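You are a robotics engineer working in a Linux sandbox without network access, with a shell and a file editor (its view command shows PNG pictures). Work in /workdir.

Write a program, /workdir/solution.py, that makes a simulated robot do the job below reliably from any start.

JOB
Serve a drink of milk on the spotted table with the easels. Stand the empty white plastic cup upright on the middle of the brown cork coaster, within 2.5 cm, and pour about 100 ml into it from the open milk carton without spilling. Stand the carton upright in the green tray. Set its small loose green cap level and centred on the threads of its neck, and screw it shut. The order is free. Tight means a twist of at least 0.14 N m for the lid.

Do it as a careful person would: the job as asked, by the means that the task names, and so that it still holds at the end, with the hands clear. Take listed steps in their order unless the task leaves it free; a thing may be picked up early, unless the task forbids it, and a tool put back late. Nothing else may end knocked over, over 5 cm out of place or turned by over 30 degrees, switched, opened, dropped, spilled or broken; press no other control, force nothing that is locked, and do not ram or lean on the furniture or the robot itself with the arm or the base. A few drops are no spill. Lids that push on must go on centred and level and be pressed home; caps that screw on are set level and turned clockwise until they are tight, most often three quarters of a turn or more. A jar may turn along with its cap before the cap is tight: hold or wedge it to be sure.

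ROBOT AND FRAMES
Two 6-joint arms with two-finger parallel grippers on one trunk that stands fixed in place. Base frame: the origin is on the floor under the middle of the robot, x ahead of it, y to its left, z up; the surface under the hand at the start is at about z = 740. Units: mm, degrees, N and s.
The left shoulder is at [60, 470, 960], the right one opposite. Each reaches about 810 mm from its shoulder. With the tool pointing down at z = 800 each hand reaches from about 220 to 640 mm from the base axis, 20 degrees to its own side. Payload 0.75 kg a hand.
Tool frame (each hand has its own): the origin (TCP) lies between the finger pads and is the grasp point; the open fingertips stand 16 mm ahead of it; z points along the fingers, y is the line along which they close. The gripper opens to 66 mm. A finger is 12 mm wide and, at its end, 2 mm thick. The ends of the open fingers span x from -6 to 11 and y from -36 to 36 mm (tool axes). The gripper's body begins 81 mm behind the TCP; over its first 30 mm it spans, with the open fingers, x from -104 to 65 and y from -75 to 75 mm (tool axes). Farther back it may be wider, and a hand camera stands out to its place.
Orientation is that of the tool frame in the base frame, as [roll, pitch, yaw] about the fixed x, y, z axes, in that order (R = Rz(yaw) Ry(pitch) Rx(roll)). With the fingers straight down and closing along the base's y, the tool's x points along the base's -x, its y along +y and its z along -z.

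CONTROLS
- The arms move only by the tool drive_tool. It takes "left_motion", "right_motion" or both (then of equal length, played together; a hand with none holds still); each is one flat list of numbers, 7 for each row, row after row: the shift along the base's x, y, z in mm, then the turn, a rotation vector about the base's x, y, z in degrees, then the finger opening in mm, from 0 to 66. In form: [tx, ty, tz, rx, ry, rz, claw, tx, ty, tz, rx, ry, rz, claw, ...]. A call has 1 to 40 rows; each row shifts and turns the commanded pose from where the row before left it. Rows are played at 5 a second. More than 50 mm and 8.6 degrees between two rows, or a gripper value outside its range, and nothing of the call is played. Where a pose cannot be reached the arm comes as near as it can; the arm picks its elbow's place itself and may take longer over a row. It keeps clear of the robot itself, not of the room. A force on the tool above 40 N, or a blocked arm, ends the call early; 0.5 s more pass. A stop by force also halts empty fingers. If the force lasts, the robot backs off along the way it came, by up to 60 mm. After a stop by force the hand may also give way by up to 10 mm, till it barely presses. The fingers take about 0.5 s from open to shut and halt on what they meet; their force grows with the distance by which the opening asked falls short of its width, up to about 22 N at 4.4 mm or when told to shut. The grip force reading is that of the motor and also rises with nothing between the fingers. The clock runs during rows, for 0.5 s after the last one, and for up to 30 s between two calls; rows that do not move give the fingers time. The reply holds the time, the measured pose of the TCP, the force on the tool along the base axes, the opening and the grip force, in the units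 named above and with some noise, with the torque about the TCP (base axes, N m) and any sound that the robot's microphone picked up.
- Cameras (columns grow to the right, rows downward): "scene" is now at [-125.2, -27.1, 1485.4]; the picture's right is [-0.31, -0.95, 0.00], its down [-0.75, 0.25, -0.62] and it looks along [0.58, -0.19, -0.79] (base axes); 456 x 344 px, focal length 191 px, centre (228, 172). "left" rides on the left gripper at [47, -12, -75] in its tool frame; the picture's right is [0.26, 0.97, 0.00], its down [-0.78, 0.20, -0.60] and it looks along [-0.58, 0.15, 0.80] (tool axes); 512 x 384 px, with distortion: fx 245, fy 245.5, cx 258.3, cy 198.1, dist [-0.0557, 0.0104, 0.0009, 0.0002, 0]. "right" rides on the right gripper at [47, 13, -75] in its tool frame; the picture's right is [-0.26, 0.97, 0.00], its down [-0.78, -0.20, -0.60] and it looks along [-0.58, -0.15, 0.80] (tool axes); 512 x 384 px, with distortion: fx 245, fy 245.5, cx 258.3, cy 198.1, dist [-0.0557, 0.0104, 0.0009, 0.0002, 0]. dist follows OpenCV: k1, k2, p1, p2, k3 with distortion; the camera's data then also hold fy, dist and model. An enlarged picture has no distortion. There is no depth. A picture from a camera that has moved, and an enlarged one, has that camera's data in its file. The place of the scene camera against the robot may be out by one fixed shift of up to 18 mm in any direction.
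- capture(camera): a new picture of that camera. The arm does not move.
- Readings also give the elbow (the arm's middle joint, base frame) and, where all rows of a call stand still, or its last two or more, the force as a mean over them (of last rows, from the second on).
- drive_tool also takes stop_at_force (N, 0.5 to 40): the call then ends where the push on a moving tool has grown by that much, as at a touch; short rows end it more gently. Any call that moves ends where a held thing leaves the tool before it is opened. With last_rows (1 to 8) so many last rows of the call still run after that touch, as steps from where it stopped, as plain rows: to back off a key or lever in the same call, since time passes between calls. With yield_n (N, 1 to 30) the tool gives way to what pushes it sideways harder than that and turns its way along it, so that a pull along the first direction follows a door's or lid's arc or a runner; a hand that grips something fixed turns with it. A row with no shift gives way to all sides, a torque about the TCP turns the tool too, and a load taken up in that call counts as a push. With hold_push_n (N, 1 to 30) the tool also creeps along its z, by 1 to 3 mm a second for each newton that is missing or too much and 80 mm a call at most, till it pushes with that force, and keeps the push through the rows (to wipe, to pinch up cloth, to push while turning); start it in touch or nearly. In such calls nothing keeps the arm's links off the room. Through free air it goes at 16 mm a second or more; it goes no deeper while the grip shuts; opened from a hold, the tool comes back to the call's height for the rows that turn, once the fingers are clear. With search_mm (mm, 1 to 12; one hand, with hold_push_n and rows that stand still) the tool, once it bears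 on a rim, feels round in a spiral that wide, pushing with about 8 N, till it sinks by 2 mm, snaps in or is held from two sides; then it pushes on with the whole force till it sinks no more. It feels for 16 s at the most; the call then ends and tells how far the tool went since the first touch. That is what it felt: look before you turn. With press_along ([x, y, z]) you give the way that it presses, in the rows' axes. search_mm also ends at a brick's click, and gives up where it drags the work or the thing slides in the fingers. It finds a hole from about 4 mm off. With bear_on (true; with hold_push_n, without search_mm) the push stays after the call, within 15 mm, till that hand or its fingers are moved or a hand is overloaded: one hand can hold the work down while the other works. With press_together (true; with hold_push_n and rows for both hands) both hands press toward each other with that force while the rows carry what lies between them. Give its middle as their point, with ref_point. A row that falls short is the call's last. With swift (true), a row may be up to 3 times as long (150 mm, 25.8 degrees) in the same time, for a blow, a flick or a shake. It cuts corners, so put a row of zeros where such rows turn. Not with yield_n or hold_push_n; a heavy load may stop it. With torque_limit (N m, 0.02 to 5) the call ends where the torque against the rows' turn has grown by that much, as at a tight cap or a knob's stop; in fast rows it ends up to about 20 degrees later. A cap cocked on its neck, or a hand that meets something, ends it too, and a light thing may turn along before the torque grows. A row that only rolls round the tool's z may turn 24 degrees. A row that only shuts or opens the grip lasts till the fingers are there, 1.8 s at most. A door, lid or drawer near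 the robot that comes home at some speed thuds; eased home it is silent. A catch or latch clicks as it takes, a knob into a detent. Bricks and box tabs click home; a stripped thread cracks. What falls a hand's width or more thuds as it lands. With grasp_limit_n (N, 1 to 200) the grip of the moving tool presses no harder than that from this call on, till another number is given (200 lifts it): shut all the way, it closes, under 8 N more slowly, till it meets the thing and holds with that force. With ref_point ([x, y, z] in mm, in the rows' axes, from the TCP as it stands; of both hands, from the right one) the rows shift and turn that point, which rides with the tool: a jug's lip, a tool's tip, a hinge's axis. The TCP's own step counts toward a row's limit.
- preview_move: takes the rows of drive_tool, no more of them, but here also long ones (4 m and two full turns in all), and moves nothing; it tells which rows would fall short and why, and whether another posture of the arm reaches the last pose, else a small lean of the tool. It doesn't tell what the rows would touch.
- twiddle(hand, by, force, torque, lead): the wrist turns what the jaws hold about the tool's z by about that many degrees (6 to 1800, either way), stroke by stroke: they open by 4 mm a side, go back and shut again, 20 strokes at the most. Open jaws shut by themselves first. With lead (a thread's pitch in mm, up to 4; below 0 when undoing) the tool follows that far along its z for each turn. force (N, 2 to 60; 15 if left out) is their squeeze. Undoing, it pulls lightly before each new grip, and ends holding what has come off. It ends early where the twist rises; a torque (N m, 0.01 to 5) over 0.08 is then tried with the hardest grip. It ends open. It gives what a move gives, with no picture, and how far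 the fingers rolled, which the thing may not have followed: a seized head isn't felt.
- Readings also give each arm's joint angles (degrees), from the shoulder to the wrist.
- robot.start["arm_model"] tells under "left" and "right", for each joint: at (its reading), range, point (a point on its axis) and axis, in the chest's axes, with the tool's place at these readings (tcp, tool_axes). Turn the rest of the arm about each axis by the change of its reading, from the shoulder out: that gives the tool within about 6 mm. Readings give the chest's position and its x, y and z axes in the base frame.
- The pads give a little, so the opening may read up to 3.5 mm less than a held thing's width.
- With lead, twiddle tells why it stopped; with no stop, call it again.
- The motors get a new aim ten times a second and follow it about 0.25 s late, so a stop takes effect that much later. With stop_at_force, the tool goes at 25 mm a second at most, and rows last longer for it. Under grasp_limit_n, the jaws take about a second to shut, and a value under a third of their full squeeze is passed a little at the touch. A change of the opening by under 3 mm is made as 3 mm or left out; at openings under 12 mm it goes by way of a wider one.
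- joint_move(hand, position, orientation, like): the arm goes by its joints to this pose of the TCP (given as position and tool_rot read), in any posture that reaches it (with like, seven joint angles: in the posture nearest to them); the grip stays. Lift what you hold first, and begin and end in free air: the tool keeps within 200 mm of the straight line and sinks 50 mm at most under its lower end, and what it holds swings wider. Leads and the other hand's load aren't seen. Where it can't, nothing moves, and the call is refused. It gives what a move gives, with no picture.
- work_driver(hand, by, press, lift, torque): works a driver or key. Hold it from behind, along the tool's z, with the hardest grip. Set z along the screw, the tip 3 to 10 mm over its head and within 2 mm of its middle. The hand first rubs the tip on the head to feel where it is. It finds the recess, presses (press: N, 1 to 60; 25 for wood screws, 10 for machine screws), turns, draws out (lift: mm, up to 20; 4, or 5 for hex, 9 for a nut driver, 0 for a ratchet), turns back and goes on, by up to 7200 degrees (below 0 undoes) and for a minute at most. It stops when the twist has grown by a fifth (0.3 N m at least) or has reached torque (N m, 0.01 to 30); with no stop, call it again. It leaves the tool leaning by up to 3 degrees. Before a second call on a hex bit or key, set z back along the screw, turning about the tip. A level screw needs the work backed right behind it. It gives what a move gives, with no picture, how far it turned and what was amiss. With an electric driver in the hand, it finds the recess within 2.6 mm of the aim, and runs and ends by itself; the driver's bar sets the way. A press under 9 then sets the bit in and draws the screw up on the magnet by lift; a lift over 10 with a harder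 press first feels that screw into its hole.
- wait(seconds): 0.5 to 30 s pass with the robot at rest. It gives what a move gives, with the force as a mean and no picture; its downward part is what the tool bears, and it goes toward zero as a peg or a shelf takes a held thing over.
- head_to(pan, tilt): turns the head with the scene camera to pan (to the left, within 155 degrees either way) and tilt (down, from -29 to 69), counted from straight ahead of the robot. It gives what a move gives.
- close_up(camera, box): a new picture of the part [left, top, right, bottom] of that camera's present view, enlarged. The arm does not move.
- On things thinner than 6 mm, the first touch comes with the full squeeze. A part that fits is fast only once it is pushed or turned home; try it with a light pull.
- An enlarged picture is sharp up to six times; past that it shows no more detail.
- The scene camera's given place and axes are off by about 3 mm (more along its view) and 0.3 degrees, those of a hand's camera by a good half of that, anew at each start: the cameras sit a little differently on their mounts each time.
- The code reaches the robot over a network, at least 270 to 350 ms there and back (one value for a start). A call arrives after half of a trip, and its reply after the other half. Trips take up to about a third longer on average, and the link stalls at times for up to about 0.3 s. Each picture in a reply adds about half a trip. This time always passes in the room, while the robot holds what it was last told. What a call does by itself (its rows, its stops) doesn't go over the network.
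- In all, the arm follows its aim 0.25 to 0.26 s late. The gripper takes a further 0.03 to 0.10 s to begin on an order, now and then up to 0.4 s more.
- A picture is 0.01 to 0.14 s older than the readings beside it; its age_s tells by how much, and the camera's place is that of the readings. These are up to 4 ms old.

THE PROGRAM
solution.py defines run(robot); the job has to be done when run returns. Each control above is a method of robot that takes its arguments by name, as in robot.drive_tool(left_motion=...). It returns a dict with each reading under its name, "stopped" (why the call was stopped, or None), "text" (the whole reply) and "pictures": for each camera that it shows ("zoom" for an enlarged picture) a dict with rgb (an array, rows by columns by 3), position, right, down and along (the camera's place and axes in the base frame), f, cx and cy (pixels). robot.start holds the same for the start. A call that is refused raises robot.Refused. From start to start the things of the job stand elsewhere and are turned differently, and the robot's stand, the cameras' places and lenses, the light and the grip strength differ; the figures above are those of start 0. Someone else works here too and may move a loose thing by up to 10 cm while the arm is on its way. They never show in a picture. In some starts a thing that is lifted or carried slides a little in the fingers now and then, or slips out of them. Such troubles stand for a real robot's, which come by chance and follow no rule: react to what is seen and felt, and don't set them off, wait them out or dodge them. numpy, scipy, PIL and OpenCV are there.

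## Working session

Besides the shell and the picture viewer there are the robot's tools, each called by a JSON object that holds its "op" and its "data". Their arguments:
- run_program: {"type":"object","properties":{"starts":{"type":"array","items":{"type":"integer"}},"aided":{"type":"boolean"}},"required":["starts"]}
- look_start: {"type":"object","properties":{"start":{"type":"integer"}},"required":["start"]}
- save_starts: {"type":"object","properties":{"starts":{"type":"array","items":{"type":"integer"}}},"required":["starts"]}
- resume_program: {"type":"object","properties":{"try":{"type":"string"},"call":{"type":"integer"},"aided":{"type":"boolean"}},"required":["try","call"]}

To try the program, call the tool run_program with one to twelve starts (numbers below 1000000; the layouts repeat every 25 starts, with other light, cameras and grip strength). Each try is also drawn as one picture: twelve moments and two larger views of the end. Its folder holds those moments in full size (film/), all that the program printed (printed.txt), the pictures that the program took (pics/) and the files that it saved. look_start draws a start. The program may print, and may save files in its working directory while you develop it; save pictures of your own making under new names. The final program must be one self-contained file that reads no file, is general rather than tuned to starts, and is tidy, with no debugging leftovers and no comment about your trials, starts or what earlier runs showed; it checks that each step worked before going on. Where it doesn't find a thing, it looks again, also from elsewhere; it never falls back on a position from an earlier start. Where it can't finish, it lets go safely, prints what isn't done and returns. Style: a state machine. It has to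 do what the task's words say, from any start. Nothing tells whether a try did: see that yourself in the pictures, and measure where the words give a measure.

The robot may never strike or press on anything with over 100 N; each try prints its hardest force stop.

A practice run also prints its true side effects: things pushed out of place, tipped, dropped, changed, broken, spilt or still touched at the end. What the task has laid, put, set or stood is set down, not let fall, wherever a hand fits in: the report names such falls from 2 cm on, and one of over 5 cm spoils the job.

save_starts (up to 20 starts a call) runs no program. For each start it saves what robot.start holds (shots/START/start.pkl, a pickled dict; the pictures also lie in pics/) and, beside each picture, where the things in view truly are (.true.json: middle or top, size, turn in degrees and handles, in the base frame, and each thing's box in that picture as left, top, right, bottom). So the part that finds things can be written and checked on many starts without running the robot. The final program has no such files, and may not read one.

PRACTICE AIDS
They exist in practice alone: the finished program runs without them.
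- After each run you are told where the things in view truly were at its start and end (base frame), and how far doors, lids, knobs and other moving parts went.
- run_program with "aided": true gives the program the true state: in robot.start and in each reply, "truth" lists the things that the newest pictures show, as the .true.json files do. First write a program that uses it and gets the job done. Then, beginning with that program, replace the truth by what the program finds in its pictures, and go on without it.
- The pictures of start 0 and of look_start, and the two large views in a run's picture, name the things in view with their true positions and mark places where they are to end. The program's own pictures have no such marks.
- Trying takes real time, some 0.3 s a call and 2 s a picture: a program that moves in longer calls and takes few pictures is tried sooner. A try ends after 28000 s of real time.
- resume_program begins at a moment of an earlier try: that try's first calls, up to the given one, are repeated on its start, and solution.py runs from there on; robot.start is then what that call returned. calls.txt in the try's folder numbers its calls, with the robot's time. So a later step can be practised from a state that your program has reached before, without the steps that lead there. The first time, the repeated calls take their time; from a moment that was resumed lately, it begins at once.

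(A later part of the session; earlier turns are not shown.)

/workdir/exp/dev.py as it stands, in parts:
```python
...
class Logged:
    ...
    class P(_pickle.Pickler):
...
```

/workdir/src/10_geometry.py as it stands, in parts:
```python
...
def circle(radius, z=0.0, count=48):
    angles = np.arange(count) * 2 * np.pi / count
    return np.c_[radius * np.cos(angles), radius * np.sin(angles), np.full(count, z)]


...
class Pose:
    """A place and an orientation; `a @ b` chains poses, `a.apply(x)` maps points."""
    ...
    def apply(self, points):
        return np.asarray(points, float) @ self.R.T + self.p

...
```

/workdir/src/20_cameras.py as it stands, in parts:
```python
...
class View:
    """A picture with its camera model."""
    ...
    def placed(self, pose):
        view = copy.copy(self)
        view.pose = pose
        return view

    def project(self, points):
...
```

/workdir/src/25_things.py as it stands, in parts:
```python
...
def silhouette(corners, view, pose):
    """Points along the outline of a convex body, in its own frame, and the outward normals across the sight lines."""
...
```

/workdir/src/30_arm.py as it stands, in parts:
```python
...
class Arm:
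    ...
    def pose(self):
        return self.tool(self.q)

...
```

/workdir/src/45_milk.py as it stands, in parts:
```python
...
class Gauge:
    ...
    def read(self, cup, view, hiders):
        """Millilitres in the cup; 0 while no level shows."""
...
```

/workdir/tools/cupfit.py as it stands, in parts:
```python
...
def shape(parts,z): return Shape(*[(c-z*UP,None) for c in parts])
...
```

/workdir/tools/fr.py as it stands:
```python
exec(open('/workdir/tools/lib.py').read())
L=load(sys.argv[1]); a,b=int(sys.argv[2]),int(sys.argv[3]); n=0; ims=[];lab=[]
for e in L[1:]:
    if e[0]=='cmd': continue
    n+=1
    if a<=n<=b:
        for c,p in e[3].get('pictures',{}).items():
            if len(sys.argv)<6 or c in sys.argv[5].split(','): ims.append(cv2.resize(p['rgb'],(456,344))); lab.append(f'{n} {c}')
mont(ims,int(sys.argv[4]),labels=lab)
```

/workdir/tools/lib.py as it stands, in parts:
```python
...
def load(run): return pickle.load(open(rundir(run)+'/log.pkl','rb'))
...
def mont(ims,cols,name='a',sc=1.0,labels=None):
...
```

```bash
cd /workdir; cat > /tmp/c.py <<'EOF'
import glob,pickle,sys,numpy as np
for a in sys.argv[1:]:
    d=glob.glob(f'/workdir/runs/{a}')[0]; L=pickle.load(open(d+'/log.pkl','rb')); T={}; print(a); last=None; n=0; t=0
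    for e in L:
        r=e[1] if e[0]=='start' else e[3] if e[0]!='cmd' else None
        if r is not None:
            n+=e[0]!='start'; t=r.get('t',t)
            for x in r.get('truth',[]): T[x['name']]=x
        elif e[1]=='pour':
            c,k,m=T['plastic cup'],T['cork coaster back'],T['long life milk carton']
            row=(c['centre'],c['yaw'],c.get('tilt'),k['centre'],k['yaw'],k.get('tilt'))
            if row!=last or e[3][3]: print('  ',n,round(t),*row,'ml',round(e[3][3]),'carton',m['centre'],m['tilt'])
            last=row
EOF
python /tmp/c.py 033_start1 033_start10 035_start10 034_start1 045_start148 044_start24 | cut -c1-160
```

```text
033_start1
   94 215 [406.0, -133.0, 786.0] -2.0 0 [403.0, -137.0, 742.0] -124.0 0 ml 0 carton [424.0, -234.0, 882.0] 65
   136 270 [406.0, -133.0, 786.0] -2.0 0 [403.0, -137.0, 742.0] -124.0 0 ml 75 carton [415.0, -235.0, 888.0] 96
   140 275 [406.0, -133.0, 786.0] -2.0 0 [403.0, -137.0, 742.0] -124.0 0 ml 23 carton [402.0, -233.0, 906.0] 97
   142 278 [408.0, -134.0, 786.0] -2.0 0 [404.0, -138.0, 742.0] -125.0 0 ml 18 carton [402.0, -232.0, 907.0] 99
   144 280 [408.0, -134.0, 786.0] -2.0 0 [404.0, -139.0, 742.0] -125.0 0 ml 18 carton [402.0, -231.0, 909.0] 100
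   146 283 [393.0, -103.0, 786.0] 13.0 0 [403.0, -143.0, 742.0] -126.0 0 ml 69 carton [402.0, -229.0, 910.0] 101
   148 286 [393.0, -103.0, 786.0] 13.0 0 [403.0, -142.0, 742.0] -127.0 0 ml 0 carton [401.0, -232.0, 911.0] 103
   150 288 [393.0, -103.0, 786.0] 13.0 0 [403.0, -143.0, 742.0] -127.0 0 ml 67 carton [398.0, -229.0, 918.0] 103
   152 291 [393.0, -102.0, 786.0] 8.0 0 [405.0, -144.0, 742.0] -130.0 0 ml 0 carton [399.0, -228.0, 919.0] 105
   154 294 [393.0, -102.0, 786.0] 8.0 0 [405.0, -144.0, 742.0] -130.0 0 ml 75 carton [392.0, -228.0, 928.0] 106
   156 297 [393.0, -102.0, 786.0] 8.0 0 [405.0, -144.0, 742.0] -130.0 0 ml 80 carton [393.0, -223.0, 929.0] 107
   158 299 [393.0, -102.0, 786.0] 8.0 0 [405.0, -144.0, 742.0] -130.0 0 ml 80 carton [395.0, -223.0, 929.0] 107
   160 302 [393.0, -102.0, 786.0] 8.0 0 [405.0, -144.0, 742.0] -130.0 0 ml 80 carton [394.0, -223.0, 930.0] 108
   162 305 [393.0, -102.0, 786.0] 8.0 0 [405.0, -144.0, 742.0] -130.0 0 ml 81 carton [395.0, -220.0, 933.0] 109
   166 311 [393.0, -102.0, 786.0] 8.0 0 [405.0, -144.0, 742.0] -130.0 0 ml 80 carton [398.0, -240.0, 915.0] 96
   169 317 [393.0, -102.0, 786.0] 8.0 0 [405.0, -144.0, 742.0] -130.0 0 ml 81 carton [397.0, -238.0, 915.0] 96
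033_start10
   97 233 [389.0, -156.0, 786.0] 127.0 0 [388.0, -150.0, 742.0] 1.0 0 ml 0 carton [392.0, -263.0, 892.0] 60
   149 308 [389.0, -156.0, 786.0] 126.0 0 [387.0, -150.0, 742.0] 1.0 0 ml 0 carton [357.0, -250.0, 936.0] 100
   151 311 [388.0, -158.0, 786.0] 126.0 0 [387.0, -150.0, 742.0] 0.0 0 ml 0 carton [353.0, -248.0, 946.0] 102
   153 314 [386.0, -162.0, 786.0] 130.0 0 [386.0, -150.0, 742.0] 1.0 0 ml 0 carton [354.0, -247.0, 951.0] 102
   155 317 [383.0, -165.0, 786.0] 134.0 0 [386.0, -150.0, 742.0] 2.0 0 ml 0 carton [350.0, -245.0, 947.0] 104
   157 321 [383.0, -166.0, 786.0] 133.0 0 [386.0, -150.0, 742.0] 3.0 0 ml 0 carton [350.0, -238.0, 977.0] 104
   159 323 [381.0, -170.0, 786.0] 134.0 0 [386.0, -149.0, 742.0] 3.0 0 ml 0 carton [349.0, -236.0, 981.0] 105
   167 334 [380.0, -170.0, 786.0] 134.0 0 [386.0, -149.0, 742.0] 3.0 0 ml 0 carton [349.0, -229.0, 982.0] 109
   169 337 [381.0, -170.0, 786.0] 134.0 0 [386.0, -149.0, 742.0] 3.0 0 ml 0 carton [349.0, -228.0, 983.0] 110
   171 340 [380.0, -170.0, 786.0] 134.0 0 [386.0, -149.0, 742.0] 3.0 0 ml 0 carton [350.0, -226.0, 984.0] 110
   173 343 [381.0, -170.0, 786.0] 134.0 0 [386.0, -149.0, 742.0] 3.0 0 ml 0 carton [350.0, -224.0, 984.0] 111
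   175 346 [381.0, -170.0, 786.0] 134.0 0 [386.0, -150.0, 742.0] 3.0 0 ml 0 carton [348.0, -251.0, 968.0] 97
035_start10
   11 233 [389.0, -156.0, 786.0] 127.0 0 [388.0, -150.0, 742.0] 1.0 0 ml 0 carton [389.0, -261.0, 895.0] 66
   67 311 [390.0, -156.0, 786.0] 127.0 0 [388.0, -150.0, 742.0] 1.0 0 ml 0 carton [391.0, -261.0, 902.0] 101
   69 314 [388.0, -154.0, 786.0] 126.0 0 [387.0, -150.0, 742.0] 0.0 0 ml 21 carton [389.0, -260.0, 894.0] 103
   71 317 [389.0, -154.0, 786.0] 126.0 0 [387.0, -150.0, 742.0] 0.0 0 ml 27 carton [389.0, -259.0, 898.0] 104
   73 320 [397.0, -168.0, 787.0] 156.0 2 [388.0, -145.0, 743.0] 5.0 1 ml 44 carton [391.0, -258.0, 900.0] 104
   75 323 [382.0, -207.0, 782.0] -142.0 0 [359.0, -113.0, 749.0] -13.0 1 ml 24 carton [390.0, -259.0, 897.0] 106
   77 326 [382.0, -207.0, 782.0] -142.0 0 [364.0, -116.0, 742.0] -26.0 0 ml 0 carton [390.0, -258.0, 903.0] 106
   79 328 [382.0, -207.0, 782.0] -142.0 0 [364.0, -115.0, 742.0] -26.0 0 ml 0 carton [390.0, -257.0, 904.0] 107
   81 331 [382.0, -207.0, 782.0] -142.0 0 [364.0, -115.0, 742.0] -26.0 0 ml 168 carton [390.0, -257.0, 906.0] 108
034_start1
   10 215 [406.0, -133.0, 786.0] -2.0 0 [403.0, -137.0, 742.0] -124.0 0 ml 0 carton [423.0, -235.0, 882.0] 66
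   14 221 [406.0, -133.0, 786.0] -2.0 0 [403.0, -137.0, 742.0] -124.0 0 ml 75 carton [424.0, -239.0, 868.0] 78
   16 224 [406.0, -133.0, 786.0] -2.0 0 [403.0, -137.0, 742.0] -124.0 0 ml 75 carton [424.0, -242.0, 863.0] 79
   18 226 [406.0, -133.0, 786.0] -2.0 0 [403.0, -137.0, 742.0] -124.0 0 ml 75 carton [424.0, -240.0, 863.0] 79
   20 228 [406.0, -133.0, 786.0] -2.0 0 [403.0, -137.0, 742.0] -124.0 0 ml 75 carton [425.0, -241.0, 864.0] 79
   22 231 [406.0, -133.0, 786.0] -2.0 0 [403.0, -137.0, 742.0] -124.0 0 ml 75 carton [424.0, -240.0, 862.0] 80
   24 233 [406.0, -133.0, 786.0] -2.0 0 [403.0, -137.0, 742.0] -124.0 0 ml 75 carton [424.0, -242.0, 862.0] 81
   26 236 [406.0, -133.0, 786.0] -2.0 0 [403.0, -137.0, 742.0] -124.0 0 ml 75 carton [423.0, -241.0, 859.0] 81
   28 238 [406.0, -133.0, 786.0] -2.0 0 [403.0, -137.0, 742.0] -124.0 0 ml 75 carton [424.0, -243.0, 859.0] 83
   30 240 [406.0, -133.0, 786.0] -2.0 0 [403.0, -137.0, 742.0] -124.0 0 ml 75 carton [425.0, -239.0, 862.0] 83
   32 243 [406.0, -133.0, 786.0] -2.0 0 [403.0, -137.0, 742.0] -124.0 0 ml 75 carton [423.0, -243.0, 860.0] 86
   34 246 [406.0, -133.0, 786.0] -2.0 0 [403.0, -137.0, 742.0] -124.0 0 ml 75 carton [425.0, -240.0, 864.0] 86
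   36 248 [406.0, -133.0, 786.0] -2.0 0 [403.0, -137.0, 742.0] -124.0 0 ml 75 carton [423.0, -241.0, 865.0] 88
   38 251 [406.0, -133.0, 786.0] -2.0 0 [403.0, -137.0, 742.0] -124.0 0 ml 75 carton [425.0, -239.0, 868.0] 89
   40 254 [406.0, -133.0, 786.0] -2.0 0 [403.0, -137.0, 742.0] -124.0 0 ml 75 carton [424.0, -242.0, 870.0] 90
   42 256 [406.0, -133.0, 786.0] -2.0 0 [403.0, -137.0, 742.0] -124.0 0 ml 75 carton [425.0, -239.0, 871.0] 91
   44 259 [406.0, -133.0, 786.0] -2.0 0 [403.0, -137.0, 742.0] -124.0 0 ml 75 carton [424.0, -242.0, 872.0] 92
   46 261 [406.0, -133.0, 786.0] -2.0 0 [403.0, -137.0, 742.0] -124.0 0 ml 75 carton [425.0, -238.0, 875.0] 94
   48 264 [406.0, -133.0, 786.0] -2.0 0 [403.0, -137.0, 742.0] -124.0 0 ml 73 carton [424.0, -240.0, 874.0] 95
   50 266 [406.0, -133.0, 786.0] -2.0 0 [403.0, -137.0, 742.0] -124.0 0 ml 75 carton [424.0, -238.0, 880.0] 96
   52 269 [406.0, -133.0, 786.0] -2.0 0 [403.0, -137.0, 742.0] -124.0 0 ml 74 carton [425.0, -239.0, 881.0] 98
   54 271 [407.0, -133.0, 786.0] -2.0 0 [404.0, -137.0, 742.0] -124.0 0 ml 75 carton [423.0, -237.0, 882.0] 99
   56 274 [407.0, -133.0, 786.0] -2.0 0 [403.0, -137.0, 742.0] -124.0 0 ml 54 carton [424.0, -238.0, 883.0] 100
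   58 276 [407.0, -134.0, 786.0] -1.0 0 [400.0, -142.0, 742.0] -124.0 0 ml 72 carton [424.0, -237.0, 889.0] 101
   60 279 [407.0, -134.0, 786.0] -1.0 0 [400.0, -142.0, 742.0] -124.0 0 ml 75 carton [423.0, -236.0, 888.0] 103
   62 282 [407.0, -134.0, 786.0] -1.0 0 [400.0, -142.0, 742.0] -124.0 0 ml 107 carton [423.0, -235.0, 890.0] 103
   64 284 [407.0, -134.0, 786.0] -1.0 0 [400.0, -142.0, 742.0] -124.0 0 ml 122 carton [423.0, -236.0, 889.0] 104
   66 288 [407.0, -134.0, 786.0] -1.0 0 [400.0, -142.0, 742.0] -124.0 0 ml 116 carton [425.0, -240.0, 869.0] 89
   69 294 [407.0, -134.0, 786.0] -1.0 0 [400.0, -142.0, 742.0] -124.0 0 ml 126 carton [424.0, -241.0, 870.0] 90
045_start148
   65 155 [354.0, -142.0, 786.0] 29.0 0 [355.0, -142.0, 742.0] 95.0 0 ml 0 carton [388.0, -238.0, 894.0] 66
   128 219 [356.0, -139.0, 786.0] 29.0 0 [356.0, -140.0, 742.0] 95.0 0 ml 18 carton [392.0, -244.0, 885.0] 95
   131 222 [356.0, -139.0, 786.0] 29.0 0 [357.0, -140.0, 742.0] 95.0 0 ml 40 carton [391.0, -242.0, 887.0] 96
   134 225 [357.0, -138.0, 786.0] 29.0 0 [357.0, -140.0, 742.0] 95.0 0 ml 61 carton [391.0, -244.0, 886.0] 97
   137 228 [357.0, -139.0, 786.0] 29.0 0 [357.0, -140.0, 742.0] 95.0 0 ml 72 carton [390.0, -241.0, 888.0] 97
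   140 231 [357.0, -138.0, 786.0] 29.0 0 [357.0, -140.0, 742.0] 95.0 0 ml 85 carton [390.0, -243.0, 887.0] 97
   143 234 [357.0, -139.0, 786.0] 29.0 0 [357.0, -140.0, 742.0] 95.0 0 ml 94 carton [391.0, -242.0, 888.0] 97
   146 238 [357.0, -138.0, 786.0] 29.0 0 [357.0, -140.0, 742.0] 95.0 0 ml 95 carton [392.0, -243.0, 871.0] 82
   150 244 [357.0, -138.0, 786.0] 29.0 0 [357.0, -140.0, 742.0] 95.0 0 ml 95 carton [391.0, -243.0, 870.0] 83
044_start24
   143 310 [318.0, -209.0, 786.0] -63.0 0 [318.0, -197.0, 742.0] 177.0 0 ml 0 carton [318.0, -315.0, 894.0] 66
   203 376 [318.0, -210.0, 786.0] -63.0 0 [318.0, -197.0, 742.0] 177.0 0 ml 11 carton [316.0, -318.0, 887.0] 95
   206 380 [318.0, -209.0, 786.0] -63.0 0 [319.0, -197.0, 742.0] 177.0 0 ml 15 carton [316.0, -319.0, 888.0] 95
   209 384 [318.0, -212.0, 786.0] -63.0 0 [318.0, -194.0, 742.0] 178.0 0 ml 0 carton [316.0, -318.0, 888.0] 96
   212 387 [318.0, -211.0, 786.0] -63.0 0 [318.0, -194.0, 742.0] 178.0 0 ml 0 carton [316.0, -316.0, 890.0] 97
   215 390 [319.0, -212.0, 786.0] -63.0 0 [319.0, -194.0, 742.0] 178.0 0 ml 64 carton [316.0, -316.0, 892.0] 98
   218 394 [318.0, -211.0, 786.0] -63.0 0 [319.0, -193.0, 742.0] 178.0 0 ml 98 carton [316.0, -316.0, 892.0] 98
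   221 398 [318.0, -211.0, 786.0] -63.0 0 [319.0, -193.0, 742.0] 178.0 0 ml 97 carton [316.0, -320.0, 872.0] 84
   225 405 [318.0, -211.0, 786.0] -63.0 0 [319.0, -193.0, 742.0] 178.0 0 ml 98 carton [316.0, -318.0, 872.0] 84
```

```bash
cd /workdir; sed -n 102,132p runs/045_start137/debug.txt | cut -c1-220; python tools/fr.py 045_start137 76 90 3
```

```text
[71 164] == take_carton cpu 66
[71 164]   pick right SIDE_GRASPS[1] yaw 46 merit 21 [ 64.2  41.1 106.8  26.2 -43.1 -14.2]
[74 181]   jump r [ 59.8  12.1 119.1  15.3  16.4 -19.4] -> [ 63.6  22.5 120.2  21.3 -16.5 -15.6]
[75 181]   sight right True [-1.5 -0.3  0.1  0.1  0.2  0.1]
[76 181]   fit CARTON confirm sh 0.90 d [-0.1 -0.1  0.   0.  -0.  -0. ] mid [391.6  32.6 841.8] -134 0 true ([379.0, 36.0, 842.0], -135.0, 0)
[77 184]   jump r [ 63.5  21.3 119.4  21.2 -15.6 -15.3] -> [ 63.7  21.7 119.5  21.4 -16.8 -15.2]
[79 187]   sight right False [ 0.6  0.4  1.1  0.  -0.1 -0.1]
[79 187]   fit CARTON_BODY aim sh 0.71 d [-4.1 -1.9 -2.2 -0.  -0.  -0.7] mid [387.5  30.7 839.6] 45 0 true ([379.0, 36.0, 842.0], -135.0, 0)
[81 192]   go r [338.8 -18.2 849.8] gap [-0.2  0.6  0.1  0.2  0.2 -0.1] calls 2 open 65.8 F [-0.7 -3.8 -1.4]
[82 192]   sight right False [ 0.1  0.8  1.3  0.  -0.1  0. ]
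[82 192]   fit CARTON_BODY aim sh 0.73 d [-5.9 -2.7 -5.8 -0.  -0.  -0.5] mid [381.6  28.  833.8] 45 0 true ([379.0, 36.0, 842.0], -135.0, 0)
[83 196]   go r [347.9  -5.2 838.8] gap [-1.4 -0.7 -1.3 -0.2  0.1  0.1] calls 1 open 65.8 F [1.3 1.4 0. ]
[84 196]   sight right False [-0.   0.9  1.2  0.  -0.1  0.1]
[84 196]   fit CARTON_BODY aim sh 0.77 d [ 0.4  1.6 -0.9 -0.   0.   0. ] mid [382.   29.5 832.9] 45 0 true ([379.0, 36.0, 842.0], -135.0, 0)
[85 196]    TRUTH MOVED long life milk carton [379.0, 36.0, 842.0] -> [385.0, 50.0, 842.0] -124.0 0
[85 200]   go r [377.   24.6 828.2] gap [-1.3  0.3 -0.9 -0.1  0.3  0. ] calls 1 open 66.0 F [ 0.8  2.9 -3.6]
[86 201]   grip r (0, 200) 62.6 22.0 moved [-0.1 -0.1 -0.3]
[86 201] == pour cpu 71
[86 201]   carry merit 25  [array([378.3,  24.2, 945.7]), array([ 283.3, -132.9,  931.2]), array([ 453.8, -201. ,  916.7])] q [ 65.8  41.9 107.5  29.2 -45.3 -15.2] burden 11.2
[88 209]   go r [378.3  24.2 945.7] gap [ 1.2  0.3  2.4  0.2 -0.3 -0.1] calls 2 open 60.5 F [ 4.5  7.9 -8.9]
[89 209]   fit CARTON_BODY loadpou sh 0.18 d [-2.6  1.9  0.   1.4 -1.4  0. ] mid [376.   29.1 948.1] 45 2 true ([391.0, 54.0, 934.0], -135.0, 47)
[90 209]   fit CARTON g sh 0.11 d [ 1.4  1.1  7.5 -0.   0.1 -0. ] mid [382.8  30.9 955.6] 45 0 true ([391.0, 54.0, 934.0], -135.0, 47)
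[90 209]   fit CARTON g sh 0.00 d [0. 0. 0. 0. 0. 0.] mid [381.1  29.8 942.1] 45 0 true ([391.0, 54.0, 934.0], -135.0, 47)
[90 209]   fit CARTON g sh 0.00 d [0. 0. 0. 0. 0. 0.] mid [381.1  29.7 935.1] 45 0 true ([391.0, 54.0, 934.0], -135.0, 47)
[90 209]   fit CARTON g sh 0.00 d [0. 0. 0. 0. 0. 0.] mid [381.1  29.7 928.1] 45 0 true ([391.0, 54.0, 934.0], -135.0, 47)
[90 209]   fit CARTON g sh 0.00 d [0. 0. 0. 0. 0. 0.] mid [381.   29.7 919.1] 45 0 true ([391.0, 54.0, 934.0], -135.0, 47)
[90 209]   refit 0.11 [ 2.1 -0.4  7.5]
[90 209]   LOAD carton slide 0.7  tilt 0 [381.2  29.8 948.1] ([391.0, 54.0, 934.0], -135.0, 47)
[91 216]   go r [ 453.8 -201.   916.7] gap [ 0.7  0.2 -2.5 -0.7 -0.1  0.1] calls 1 open 60.5 F [-2.4 -7.1 -3.8]
[92 216]   fit CARTON_BODY loadpou sh 0.23 d [-0.6  1.  -2.4  0.1 -0.5  1.1] mid [ 456.  -194.6  918.6] 11 65 true ([478.0, -198.0, 916.0], 146.0, 71)
[93 216]   fit CARTON g sh 0.13 d [ 3.5  1.2  5.4  0.4  0.2 -0.3] mid [ 462.8 -194.3  927.1] 10 65 true ([478.0, -198.0, 916.0], 146.0, 71)
```

View /workdir/view/a.png

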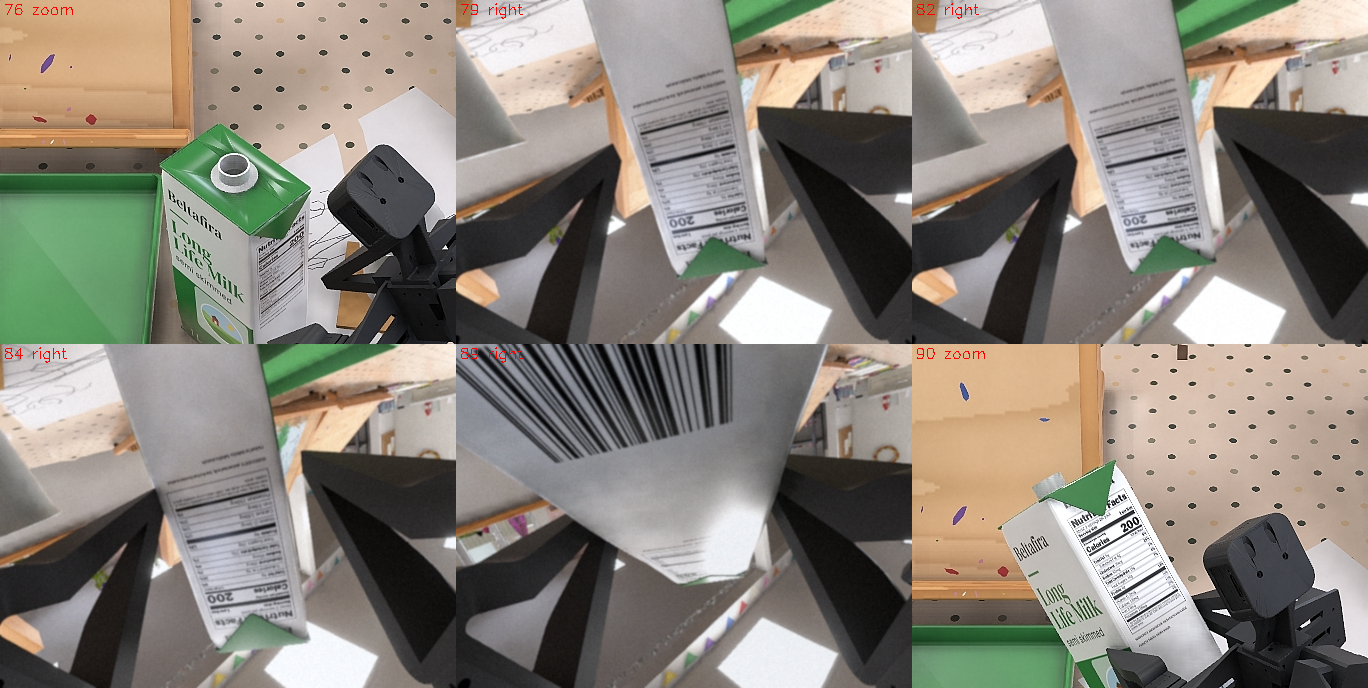

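```bash
cd /workdir; cat > tools/ov.py <<'EOF'
exec(open('/workdir/tools/lib.py').read())
# ov.py run n1 n2 ... : fits drawn over their pictures (red start, green result)
L=load(sys.argv[1]); want=[int(x) for x in sys.argv[2:]]; n=0; ims=[];lab=[]; P={}
for e in L[1:]:
    if e[0]!='cmd':
        n+=1
        for c,p in e[3].get('pictures',{}).items(): P[n]=p
    elif e[1]=='fit' and e[3][0] in want:
        m,c,p0,R0,p1,R1,vs,sh,hid=e[3]; shape=eval(e[2]); v=View(P[max(k for k in P if k<=m)]).placed(Pose(*vs[-1])); S=1.3
        im=cv2.resize(v.rgb,None,fx=S,fy=S,interpolation=cv2.INTER_CUBIC)
        for pose,col in((Pose(p0,R0),(255,0,0)),(Pose(p1,R1),(0,255,0))):
            for corners,_ in shape.parts:
                for x in v.project(pose.apply(silhouette(corners,v,pose)[0])): cv2.circle(im,tuple(int(round(a)) for a in (x+.5)*S-.5),1,col,-1)
        ims.append(im); lab.append(f'{m} {e[2]} {c} {sh:.2f}')
mont(ims[:6],2,labels=lab)
EOF
python tools/ov.py 045_start137 79 82 84 89; grep -h "grip . (0, 200)" runs/04[1-5]*/debug.txt | awk '{print $7}' | sort -n | uniq -c | tr '\n' ';'; echo; sed -n '/== set_cup/,$p' runs/045_start140/debug.txt | head -48 | cut -c1-200; head -50 runs/045_start145/debug.txt | cut -c1-200
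```

```text
      1 2.4;      2 4.2;      2 4.4;      2 4.5;      1 4.8;      1 59.8;      2 59.9;      9 60.0;     11 60.1;      8 60.2;     25 60.3;      1 60.4;      5 60.5;      1 61.4;      1 62.6;
[171 333] == set_cup cpu 57
[172 333]   fit COASTER confirm sh 0.91 d [ 0.   0.1  0.  -0.  -0.  -0.1] mid [ 503.2 -151.4  742. ] 73 0 true ([515.0, -148.0, 742.0], 164.0, 0)
[172 333]   carry merit 5  [array([ 598.2, -202.7,  830.8]), array([ 536.7, -184.2,  830.8]), array([ 475.2, -165.8,  830.8])] q [ 28.7  57.2  46.1 -10.1  69.8  89.8] burden 13.3
[173 337]   go r [ 598.2 -202.7  830.8] gap [ 0.7  0.3  3.5  0.2 -0.6  0.2] calls 1 open 4.3 F [20.1 11.2 -1.1]
[174 337]   fit CUP g sh 0.71 d [-4.3  0.7  5.  -2.1  0.5  0. ] mid [ 621.7 -186.   804.3] -57 3 true ([617.0, -176.0, 799.0], 72.0, 3)
[174 337]   LEARN [-4.6 -1.6  5.8] [ 1.5  1.5 -0. ]
[174 337]   LOAD cup slide -4.0  tilt 3 [ 621.7 -186.   804.3] ([617.0, -176.0, 799.0], 72.0, 3)
[175 341]   go r [ 475.2 -165.8  830.8] gap [ 0.9  0.5  1.6  0.1  0.  -0.2] calls 1 open 4.3 F [-5.8 -4.1 -3. ]
[176 341]   fit CUP g sh 0.80 d [-0.4 -0.3 -0.3 -0.4  0.6 -0. ] mid [ 498.6 -149.2  806.4] -57 3 true ([493.0, -142.0, 802.0], 73.0, 3)
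[176 341]   LOAD cup slide -4.0  tilt 2 [ 498.6 -149.2  806.8] ([493.0, -142.0, 802.0], 73.0, 3)
[176 341]   in_sight coaster 0.82
[177 341]   fit COASTER confirm sh 0.92 d [ 0.1  0.6  0.   0.  -0.   0.2] mid [ 503.3 -150.8  742. ] 74 0 true ([515.0, -148.0, 742.0], 164.0, 0)
[178 345]   go r [ 479.1 -168.7  816. ] gap [-0.2 -0.1 -1.4  0.   0.1  0.1] calls 1 open 4.3 F [7.7 4.8 0.4]
[179 347]   go r [ 479.1 -168.7  806.5] gap [-1.5  0.2 -5.1 -0.1  0.5  0.1] calls 1 open 4.3 F [-2.   0.4 11.5]
[180 349]   relax [ 0.9  0.5  2.2 -0.1 -0.1  0. ]
[180 349]   set [3.  0.3 7.1] ([501.0, -144.0, 787.0], 72.0, 0)
[180 349] == let_go cpu 58
[181 350]   relax [-0.1 -0.1 -0.1 -0.   0.  -0. ]
[182 352]   grip r (32,) 32.2 0.2 moved [-0.3  0.3  0.1]
[183 355]   go r [ 469.5 -165.7  870.4] gap [-0.5 -1.7  2.5  0.2 -0.3 -0.1] calls 1 open 32.2 F [ 9.2  7.4 -1.2]
[183 355] == survey cpu 58
[185 361]   fit CARTON confirm sh 0.88 d [ 0.  0.  0. -0. -0. -0.] mid [416.1   5.  841.8] 109 0 true ([428.0, 8.0, 841.0], 109.0, 0)
[186 361]   fit CUP confirm sh 0.25 d [-0.5  3.4 -0.   0.  -0.   0.1] mid [ 505.7 -147.7  785.5] -57 0 true ([501.0, -144.0, 786.0], 72.0, 0)
[188 361]   search cup (array([ 492.4, -147.7,  740. ]), np.float64(0.84))
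[189 361]   fit CUP confirm sh 0.91 d [-3.1  0.8 -0.  -0.   0.   1.6] mid [ 489.4 -146.8  785.5] 2 0 true ([501.0, -144.0, 786.0], 72.0, 0)
[189 361]   in_sight tray 0.82
[190 361]   fit TRAY confirm sh 0.68 d [-0. -0. -0. -0.  0.  0.] mid [498.2 145.9 752.5] -2 0 true ([508.0, 149.0, 752.0], 88.0, 0)
[190 361]   in_sight coaster 0.8
[191 361]   fit COASTER confirm sh 0.93 d [ 1.9  0.3  0.   0.   0.  -0.4] mid [ 505.2 -150.5  742. ] 73 0 true ([517.0, -147.0, 742.0], 163.0, 0)
[192 361]   fit CAP confirm sh 0.97 d [-0. -0.  0.  0. -0.  0.] mid [437.6 267.3 745.5] 1 0 true ([450.0, 270.0, 745.0], 180.0, 0)
[192 361] == wind_up cpu 59
[0 0] == begin cpu 1
[0 0]   sight right False [ 0.  -0.1  0.  -0.   0.  -0. ]
[0 0]   sight left True [ 1.8 10.8  0.   0.   0.2 -3.1]
[1 3]   jump r [14.1  6.6 83.7 -0.  90.3 14.1] -> [-25.3 -28.  112.8   0.   95.2 -25.3]
[2 5]   jump l [ 62.7  32.4  40.5   0.1 108.1  59.5] -> [ 22.4 -33.1 116.2   0.   96.9  22.4]
[7 7]   sight right True [-0.6 10.4  0.7 -0.2 -0.1 -2.6]
[7 7]   search carton (array([ 395.8, -101.8,  740. ]), np.float64(0.81))
[8 7]   fit CARTON confirm sh 0.84 d [-0.1 -0.  -0.  -0.   0.  -0. ] mid [ 395.7 -101.8  841.7] 140 0 true ([394.0, -112.0, 842.0], 140.0, 0)
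[8 7]   easel [   0.  428. -520. -308.]
[8 7]   easel [  1. 458. -52. 444.]
[8 7]   easel [  2. 626. 388. 518.]
[8 7]   search cup (array([ 309.7, -238.2,  740. ]), np.float64(0.25))
[9 7]   fit CUP confirm sh 0.18 d [-0.1  0.4 -0.  -0.   0.   0.7] mid [ 309.7 -237.8  781.5] 2 0 true ([511.0, -161.0, 782.0], -5.0, 0)
[9 7]   search tray (array([343.4,  50.6, 740. ]), np.float64(0.68))
[10 7]   fit TRAY confirm sh 0.61 d [ 0.2 -0.  -0.   0.   0.  -0.1] mid [343.6  50.6 752.5] 0 0 true ([340.0, 40.0, 752.0], -90.0, 0)
[10 7]   search coaster (array([ 445.3, -259.8,  740. ]), np.float64(1.0))
[11 7]   fit COASTER confirm sh 1.00 d [ 0.1 -0.1  0.  -0.  -0.   0. ] mid [ 445.5 -259.9  742. ] 4 0 true ([444.0, -270.0, 742.0], -177.0, 0)
[11 7]   search cap (array([301.4, 180.5, 740. ]), np.float64(0.93))
[12 7]   fit CAP confirm sh 0.95 d [-0.2  0.  -0.   0.  -0.  -0.2] mid [301.2 180.6 745.5] 0 0 true ([300.0, 170.0, 745.0], 180.0, 0)
[14 22]   sight right True [-2.3  1.2 -0.1  0.1  0.1 -0. ]
[14 22]   search cup (array([ 408.7, -256.1,  740. ]), np.float64(0.32))
[14 22]   fit CUP confirm sh 0.31 d [-1.  -0.5  0.   0.  -0.   0.4] mid [ 407.7 -256.6  785.5] 0 0 true ([511.0, -161.0, 782.0], -5.0, 0)
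[16 28]   sight right True [ 0.6 -0.5  1.2  0.2  0.1  0. ]
[16 28]   search cup (array([428.1, -15. , 740. ]), np.float64(0.35))
[16 28]   fit CUP confirm sh 0.42 d [-2.6 -3.1 -0.  -0.  -0.   0.4] mid [425.6 -18.  785.5] 0 0 true ([511.0, -161.0, 782.0], -5.0, 0)
[19 39]   sight left True [-1.   0.2  0.   0.  -0.  -0. ]
[19 39]   search cup (array([263.7, 105.1, 740. ]), np.float64(0.4))
[19 39]   fit CUP confirm sh 0.37 d [-0.1  1.6 -0.   0.  -0.  -0.4] mid [263.6 106.8 785.5] 1 0 true ([511.0, -161.0, 782.0], -5.0, 0)
[21 43]   sight left True [ 0.5 -0.1 -0.3  0.  -0.1 -0. ]
[21 43]   search cup (array([307.2, 157.3, 740. ]), np.float64(0.45))
[21 43]   fit CUP confirm sh 0.45 d [-0.3  0.2  0.  -0.  -0.   1.8] mid [306.9 157.4 781.5] 3 0 true ([511.0, -161.0, 782.0], -5.0, 0)
[22 49] !! TROUBLE the cup can't be found
[22 49] == recover cpu 14
[24 52] == survey cpu 14
[25 52]   fit CARTON confirm sh 0.84 d [-0.  0. -0. -0.  0.  0.] mid [ 395.7 -101.8  841.7] 140 0 true ([394.0, -112.0, 842.0], 140.0, 0)
[27 52]   search cup (array([345.1, 151.7, 740. ]), np.float64(0.33))
[28 52]   fit CUP confirm sh 0.35 d [-0.3  2.7  0.  -0.  -0.  -0.7] mid [344.8 154.4 781.5] -3 0 true ([511.0, -161.0, 782.0], -5.0, 0)
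[30 59]   sight right True [-0.4 -0.3  0.1 -0.1 -0.   0. ]
[30 59]   search cup (array([ 409.2, -255.6,  740. ]), np.float64(0.32))
[30 59]   fit CUP confirm sh 0.27 d [-1.5 -0.7  0.   0.  -0.  -0.2] mid [ 407.6 -256.2  785.5] 0 0 true ([511.0, -161.0, 782.0], -5.0, 0)
[32 64]   sight right True [ 0.4  0.5  0.8  0.1 -0.  -0.1]
[32 64]   search cup (array([425.3, -14.1, 740. ]), np.float64(0.42))
[32 64]   fit CUP confirm sh 0.41 d [-2.9 -0.2 -0.   0.   0.  -0.1] mid [422.4 -14.4 785.5] -1 0 true ([511.0, -161.0, 782.0], -5.0, 0)
[35 75]   sight left True [-0.5 -0.2 -0.1 -0.   0.  -0.1]
[35 75]   search cup (array([262.5, 110.6, 740. ]), np.float64(0.37))
[35 75]   fit CUP confirm sh 0.35 d [-0.6  0.6 -0.  -0.  -0.   0.8] mid [261.9 111.1 785.5] 2 0 true ([511.0, -161.0, 782.0], -5.0, 0)
[37 80]   sight left True [ 0.7 -0.5  0.1 -0.1 -0.2 -0. ]
[37 80]   search cup (array([308.7, 156.1, 740. ]), np.float64(0.31))
[37 80]   fit CUP confirm sh 0.39 d [-0.2  0.   0.   0.   0.   0.5] mid [308.5 156.2 781.5] 0 0 true ([511.0, -161.0, 782.0], -5.0, 0)
[38 86] !! TROUBLE the cup can't be found
```

View /workdir/view/a.png

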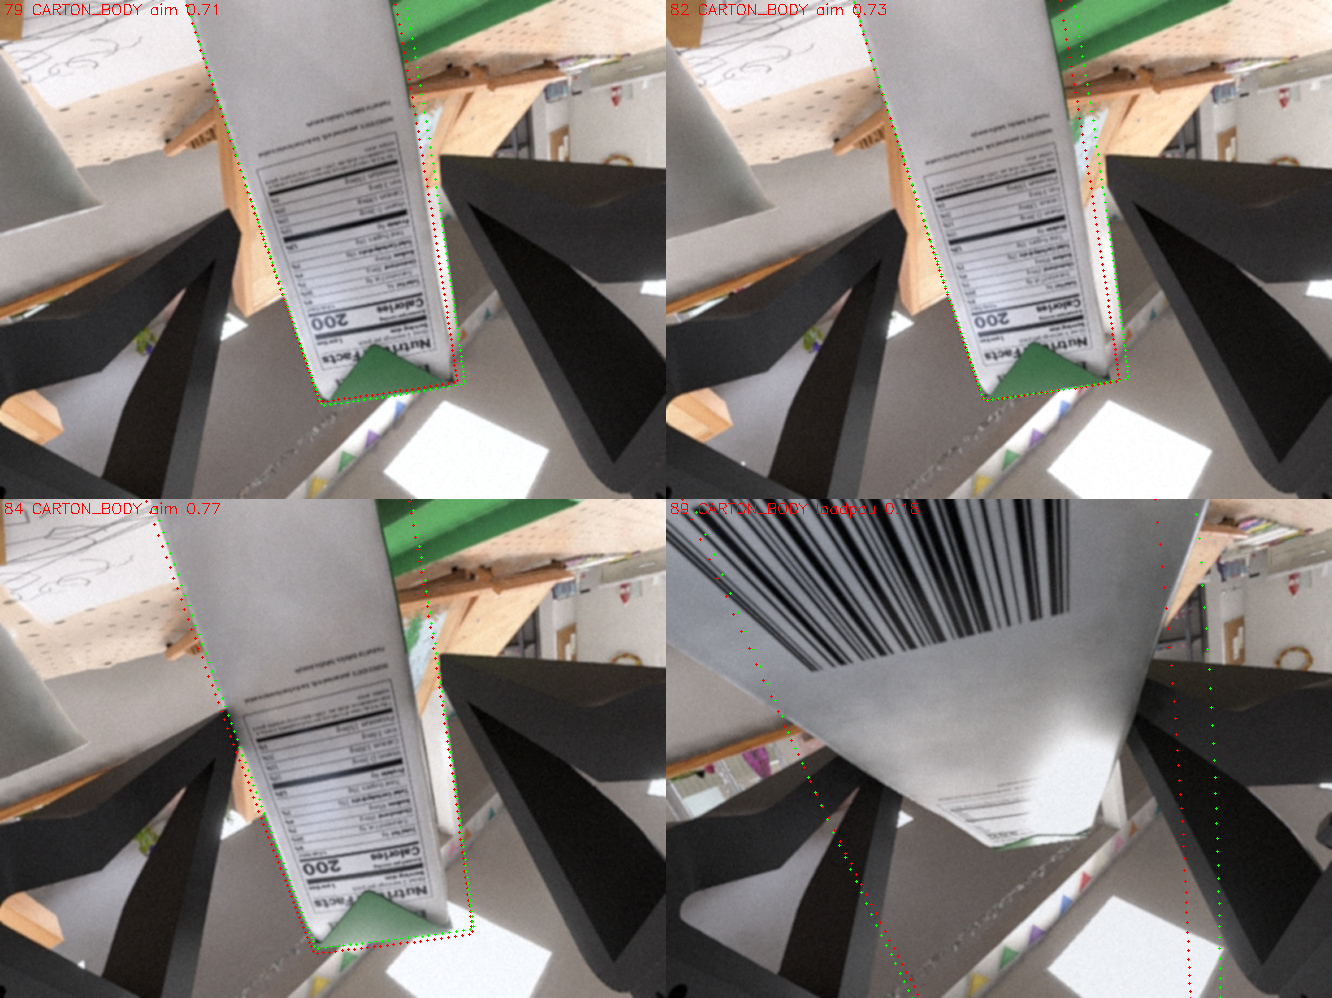

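```bash
cd /workdir; sed -n '/== take_cup/,$p' runs/045_start140/debug.txt | head -75 | cut -c1-190 | grep -v -E "TRAY|COASTER|CAP |in_sight|jump"; python tools/ov.py 045_start140 58 73 88 107
```

```text
[53 120] == take_cup cpu 46
[53 120]   pick right RIM_GRASPS[0] yaw 63 merit 25 [ 29.2  52.6  55.4   0.2  60.  145.8]
[55 131]   sight right False [ 0.7  0.3 -0.   0.   0.  -0. ]
[56 131]   fit CUP confirm sh 0.97 d [-0.1 -0.1  0.   0.  -0.  -1.2] mid [ 608.9 -180.6  781.5] 2 0 true ([620.0, -177.0, 782.0], 68.0, 0)
[58 135]   sight right False [ 1.1  0.4  0.2  0.1 -0.  -0.1]
[58 135]   fit CUP aim sh 0.21 d [-2.8  2.9  0.  -0.  -0.  -0. ] mid [ 606.2 -177.6  781.5] 63 0 true ([620.0, -177.0, 782.0], 68.0, 0)
[58 135] !! TROUBLE the cup is not in front of the hand
[58 135] == recover cpu 47
[61 140]   grip r (32,) 31.9 0.1 moved [-0.1 -0.1 -0. ]
[62 142]   go r [ 569.4 -175.   865. ] gap [ 0.2  0.2 -0.1  0.2  0.   0.1] calls 1 open 31.9 F [ 1.4  0.9 -0.7]
[62 142] == survey cpu 47
[64 148]   fit CARTON confirm sh 0.86 d [-0.  0.  0. -0. -0. -0.] mid [416.1   5.  841.8] 109 0 true ([428.0, 8.0, 841.0], 109.0, 0)
[65 148]   fit CUP confirm sh 0.93 d [ 0.1  0.1  0.  -0.  -0.  -1. ] mid [ 609.  -180.5  781.5] 1 0 true ([620.0, -177.0, 782.0], 68.0, 0)
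[68 148] == take_cup cpu 48
[68 148]   pick right RIM_GRASPS[1] yaw 81 merit 25 [ 27.2  51.6  57.4   4.9  59.9 -56.1]
[70 157]   sight right False [ 0.6 -0.5 -0.   0.  -0.1 -0. ]
[71 157]   fit CUP confirm sh 0.97 d [-0.1 -0.   0.   0.  -0.   1.5] mid [ 608.9 -180.5  781.5] 2 0 true ([620.0, -177.0, 782.0], 68.0, 0)
[73 161]   sight right False [ 0.3 -0.8  0.1  0.  -0.1 -0. ]
[73 161]   fit CUP aim sh 0.28 d [ 1.4 -3.8  0.   0.   0.   0. ] mid [ 610.4 -184.3  781.5] 81 0 true ([620.0, -177.0, 782.0], 68.0, 0)
[73 161] !! TROUBLE the cup is not in front of the hand
[73 161] == recover cpu 48
[76 166]   grip r (32,) 31.9 0.0 moved [-0.1 -0.6 -0.5]
[77 168]   go r [ 570.1 -186.3  863.8] gap [-0.1 -0.6 -2.7 -0.   0.   0. ] calls 1 open 31.9 F [-3.2 -1.4 -0.5]
[77 168] == survey cpu 48
[79 174]   fit CARTON confirm sh 0.87 d [ 0.   0.   0.  -0.  -0.   0.1] mid [416.1   5.  841.8] 109 0 true ([428.0, 8.0, 841.0], 109.0, 0)
[80 174]   fit CUP confirm sh 0.93 d [ 0.1 -0.   0.  -0.  -0.   0.1] mid [ 609.  -180.5  781.5] 2 0 true ([620.0, -177.0, 782.0], 68.0, 0)
[83 174] == take_cup cpu 49
[83 174]   pick right RIM_GRASPS[0] yaw 62 merit 25 [ 29.3  52.7  55.3   0.1  60.1 146.4]
[85 182]   sight right False [ 1.1  0.1  0.1  0.  -0.1 -0.1]
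[86 182]   fit CUP confirm sh 0.96 d [-0.1 -0.1  0.   0.  -0.   0.3] mid [ 608.9 -180.6  781.5] 3 0 true ([620.0, -177.0, 782.0], 68.0, 0)
[88 186]   sight right False [ 1.   0.2 -0.2 -0.  -0.  -0.1]
[88 186]   fit CUP aim sh 0.31 d [-3.9  1.5  0.  -0.  -0.   0. ] mid [ 605.1 -179.   781.5] 62 0 true ([620.0, -177.0, 782.0], 68.0, 0)
[88 186] !! TROUBLE the cup is not in front of the hand
[88 186] == recover cpu 50
[91 191]   grip r (32,) 31.9 0.1 moved [0.3 0.2 0.4]
[92 193]   go r [ 569.6 -175.6  863.1] gap [ 0.1  0.  -0.1  0.  -0.1  0. ] calls 1 open 31.9 F [ 1.7  1.4 -0.9]
[92 193] == survey cpu 50
[94 200]   fit CARTON confirm sh 0.86 d [ 0.   0.   0.  -0.  -0.  -0.1] mid [416.1   5.  841.8] 109 0 true ([428.0, 8.0, 841.0], 109.0, 0)
[95 200]   fit CUP confirm sh 0.91 d [ 0.1  0.1  0.  -0.  -0.   0.1] mid [ 609.  -180.5  781.5] 3 0 true ([620.0, -177.0, 782.0], 68.0, 0)
[98 200] == take_cup cpu 50
[98 200]   pick right RIM_GRASPS[2] yaw 63 merit 25 [ 27.2  47.3  67.7   9.1  45.3 138.1]
[100 208]   sight right False [ 1.   0.5  0.6  0.1 -0.1 -0.1]
[101 208]   fit CUP confirm sh 0.96 d [-0.1 -0.   0.   0.  -0.  -1.2] mid [ 608.9 -180.6  781.5] 1 0 true ([620.0, -177.0, 782.0], 68.0, 0)
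[103 212]   sight right False [ 1.2  0.4  0.5  0.1 -0.1 -0.1]
[103 212]   fit CUP aim sh 0.39 d [-2.8 -4.4 -0.   0.  -0.  -0. ] mid [ 606.2 -184.9  781.5] 63 0 true ([620.0, -177.0, 782.0], 68.0, 0)
[106 219]   go r [ 568.1 -182.   839.5] gap [-0.9 -0.1 -1.2  0.   0.3 -0.3] calls 3 open 31.9 F [7.6 5.  1. ]
[107 219]   sight right False [ 1.3  0.3  0.4  0.1 -0.1 -0.1]
[107 219]   fit CUP aim sh 0.31 d [-0.5 -0.3  0.   0.  -0.   0. ] mid [ 605.7 -185.3  781.5] 63 0 true ([620.0, -177.0, 782.0], 68.0, 0)
[107 219] !! TROUBLE the cup is not in front of the hand
[107 219] == recover cpu 52
[110 224]   grip r (32,) 31.9 0.2 moved [-0.  -0.1 -0. ]
[111 227]   go r [ 565.5 -184.9  861. ] gap [ 0.6  0.4  1.5  0.2 -0.1 -0. ] calls 1 open 31.9 F [ 0.  -0.9 -3.6]
[111 227] == survey cpu 52
[113 233]   fit CARTON confirm sh 0.87 d [-0. -0.  0. -0. -0.  0.] mid [416.1   5.  841.8] 109 0 true ([428.0, 8.0, 841.0], 109.0, 0)
[114 233]   fit CUP confirm sh 0.94 d [ 0.1  0.1  0.  -0.  -0.  -1.7] mid [ 609.  -180.5  781.5] 0 0 true ([620.0, -177.0, 782.0], 68.0, 0)
[117 233] == take_cup cpu 52
[117 233]   pick right RIM_GRASPS[1] yaw 80 merit 25 [ 27.3  51.6  57.4   4.6  59.8 -55. ]
[119 242]   sight right False [ 0.4 -0.8 -0.   0.  -0.1  0. ]
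[120 242]   fit CUP confirm sh 0.97 d [-0.1 -0.1  0.   0.  -0.   1.4] mid [ 608.9 -180.6  781.5] 1 0 true ([620.0, -177.0, 782.0], 68.0, 0)
```

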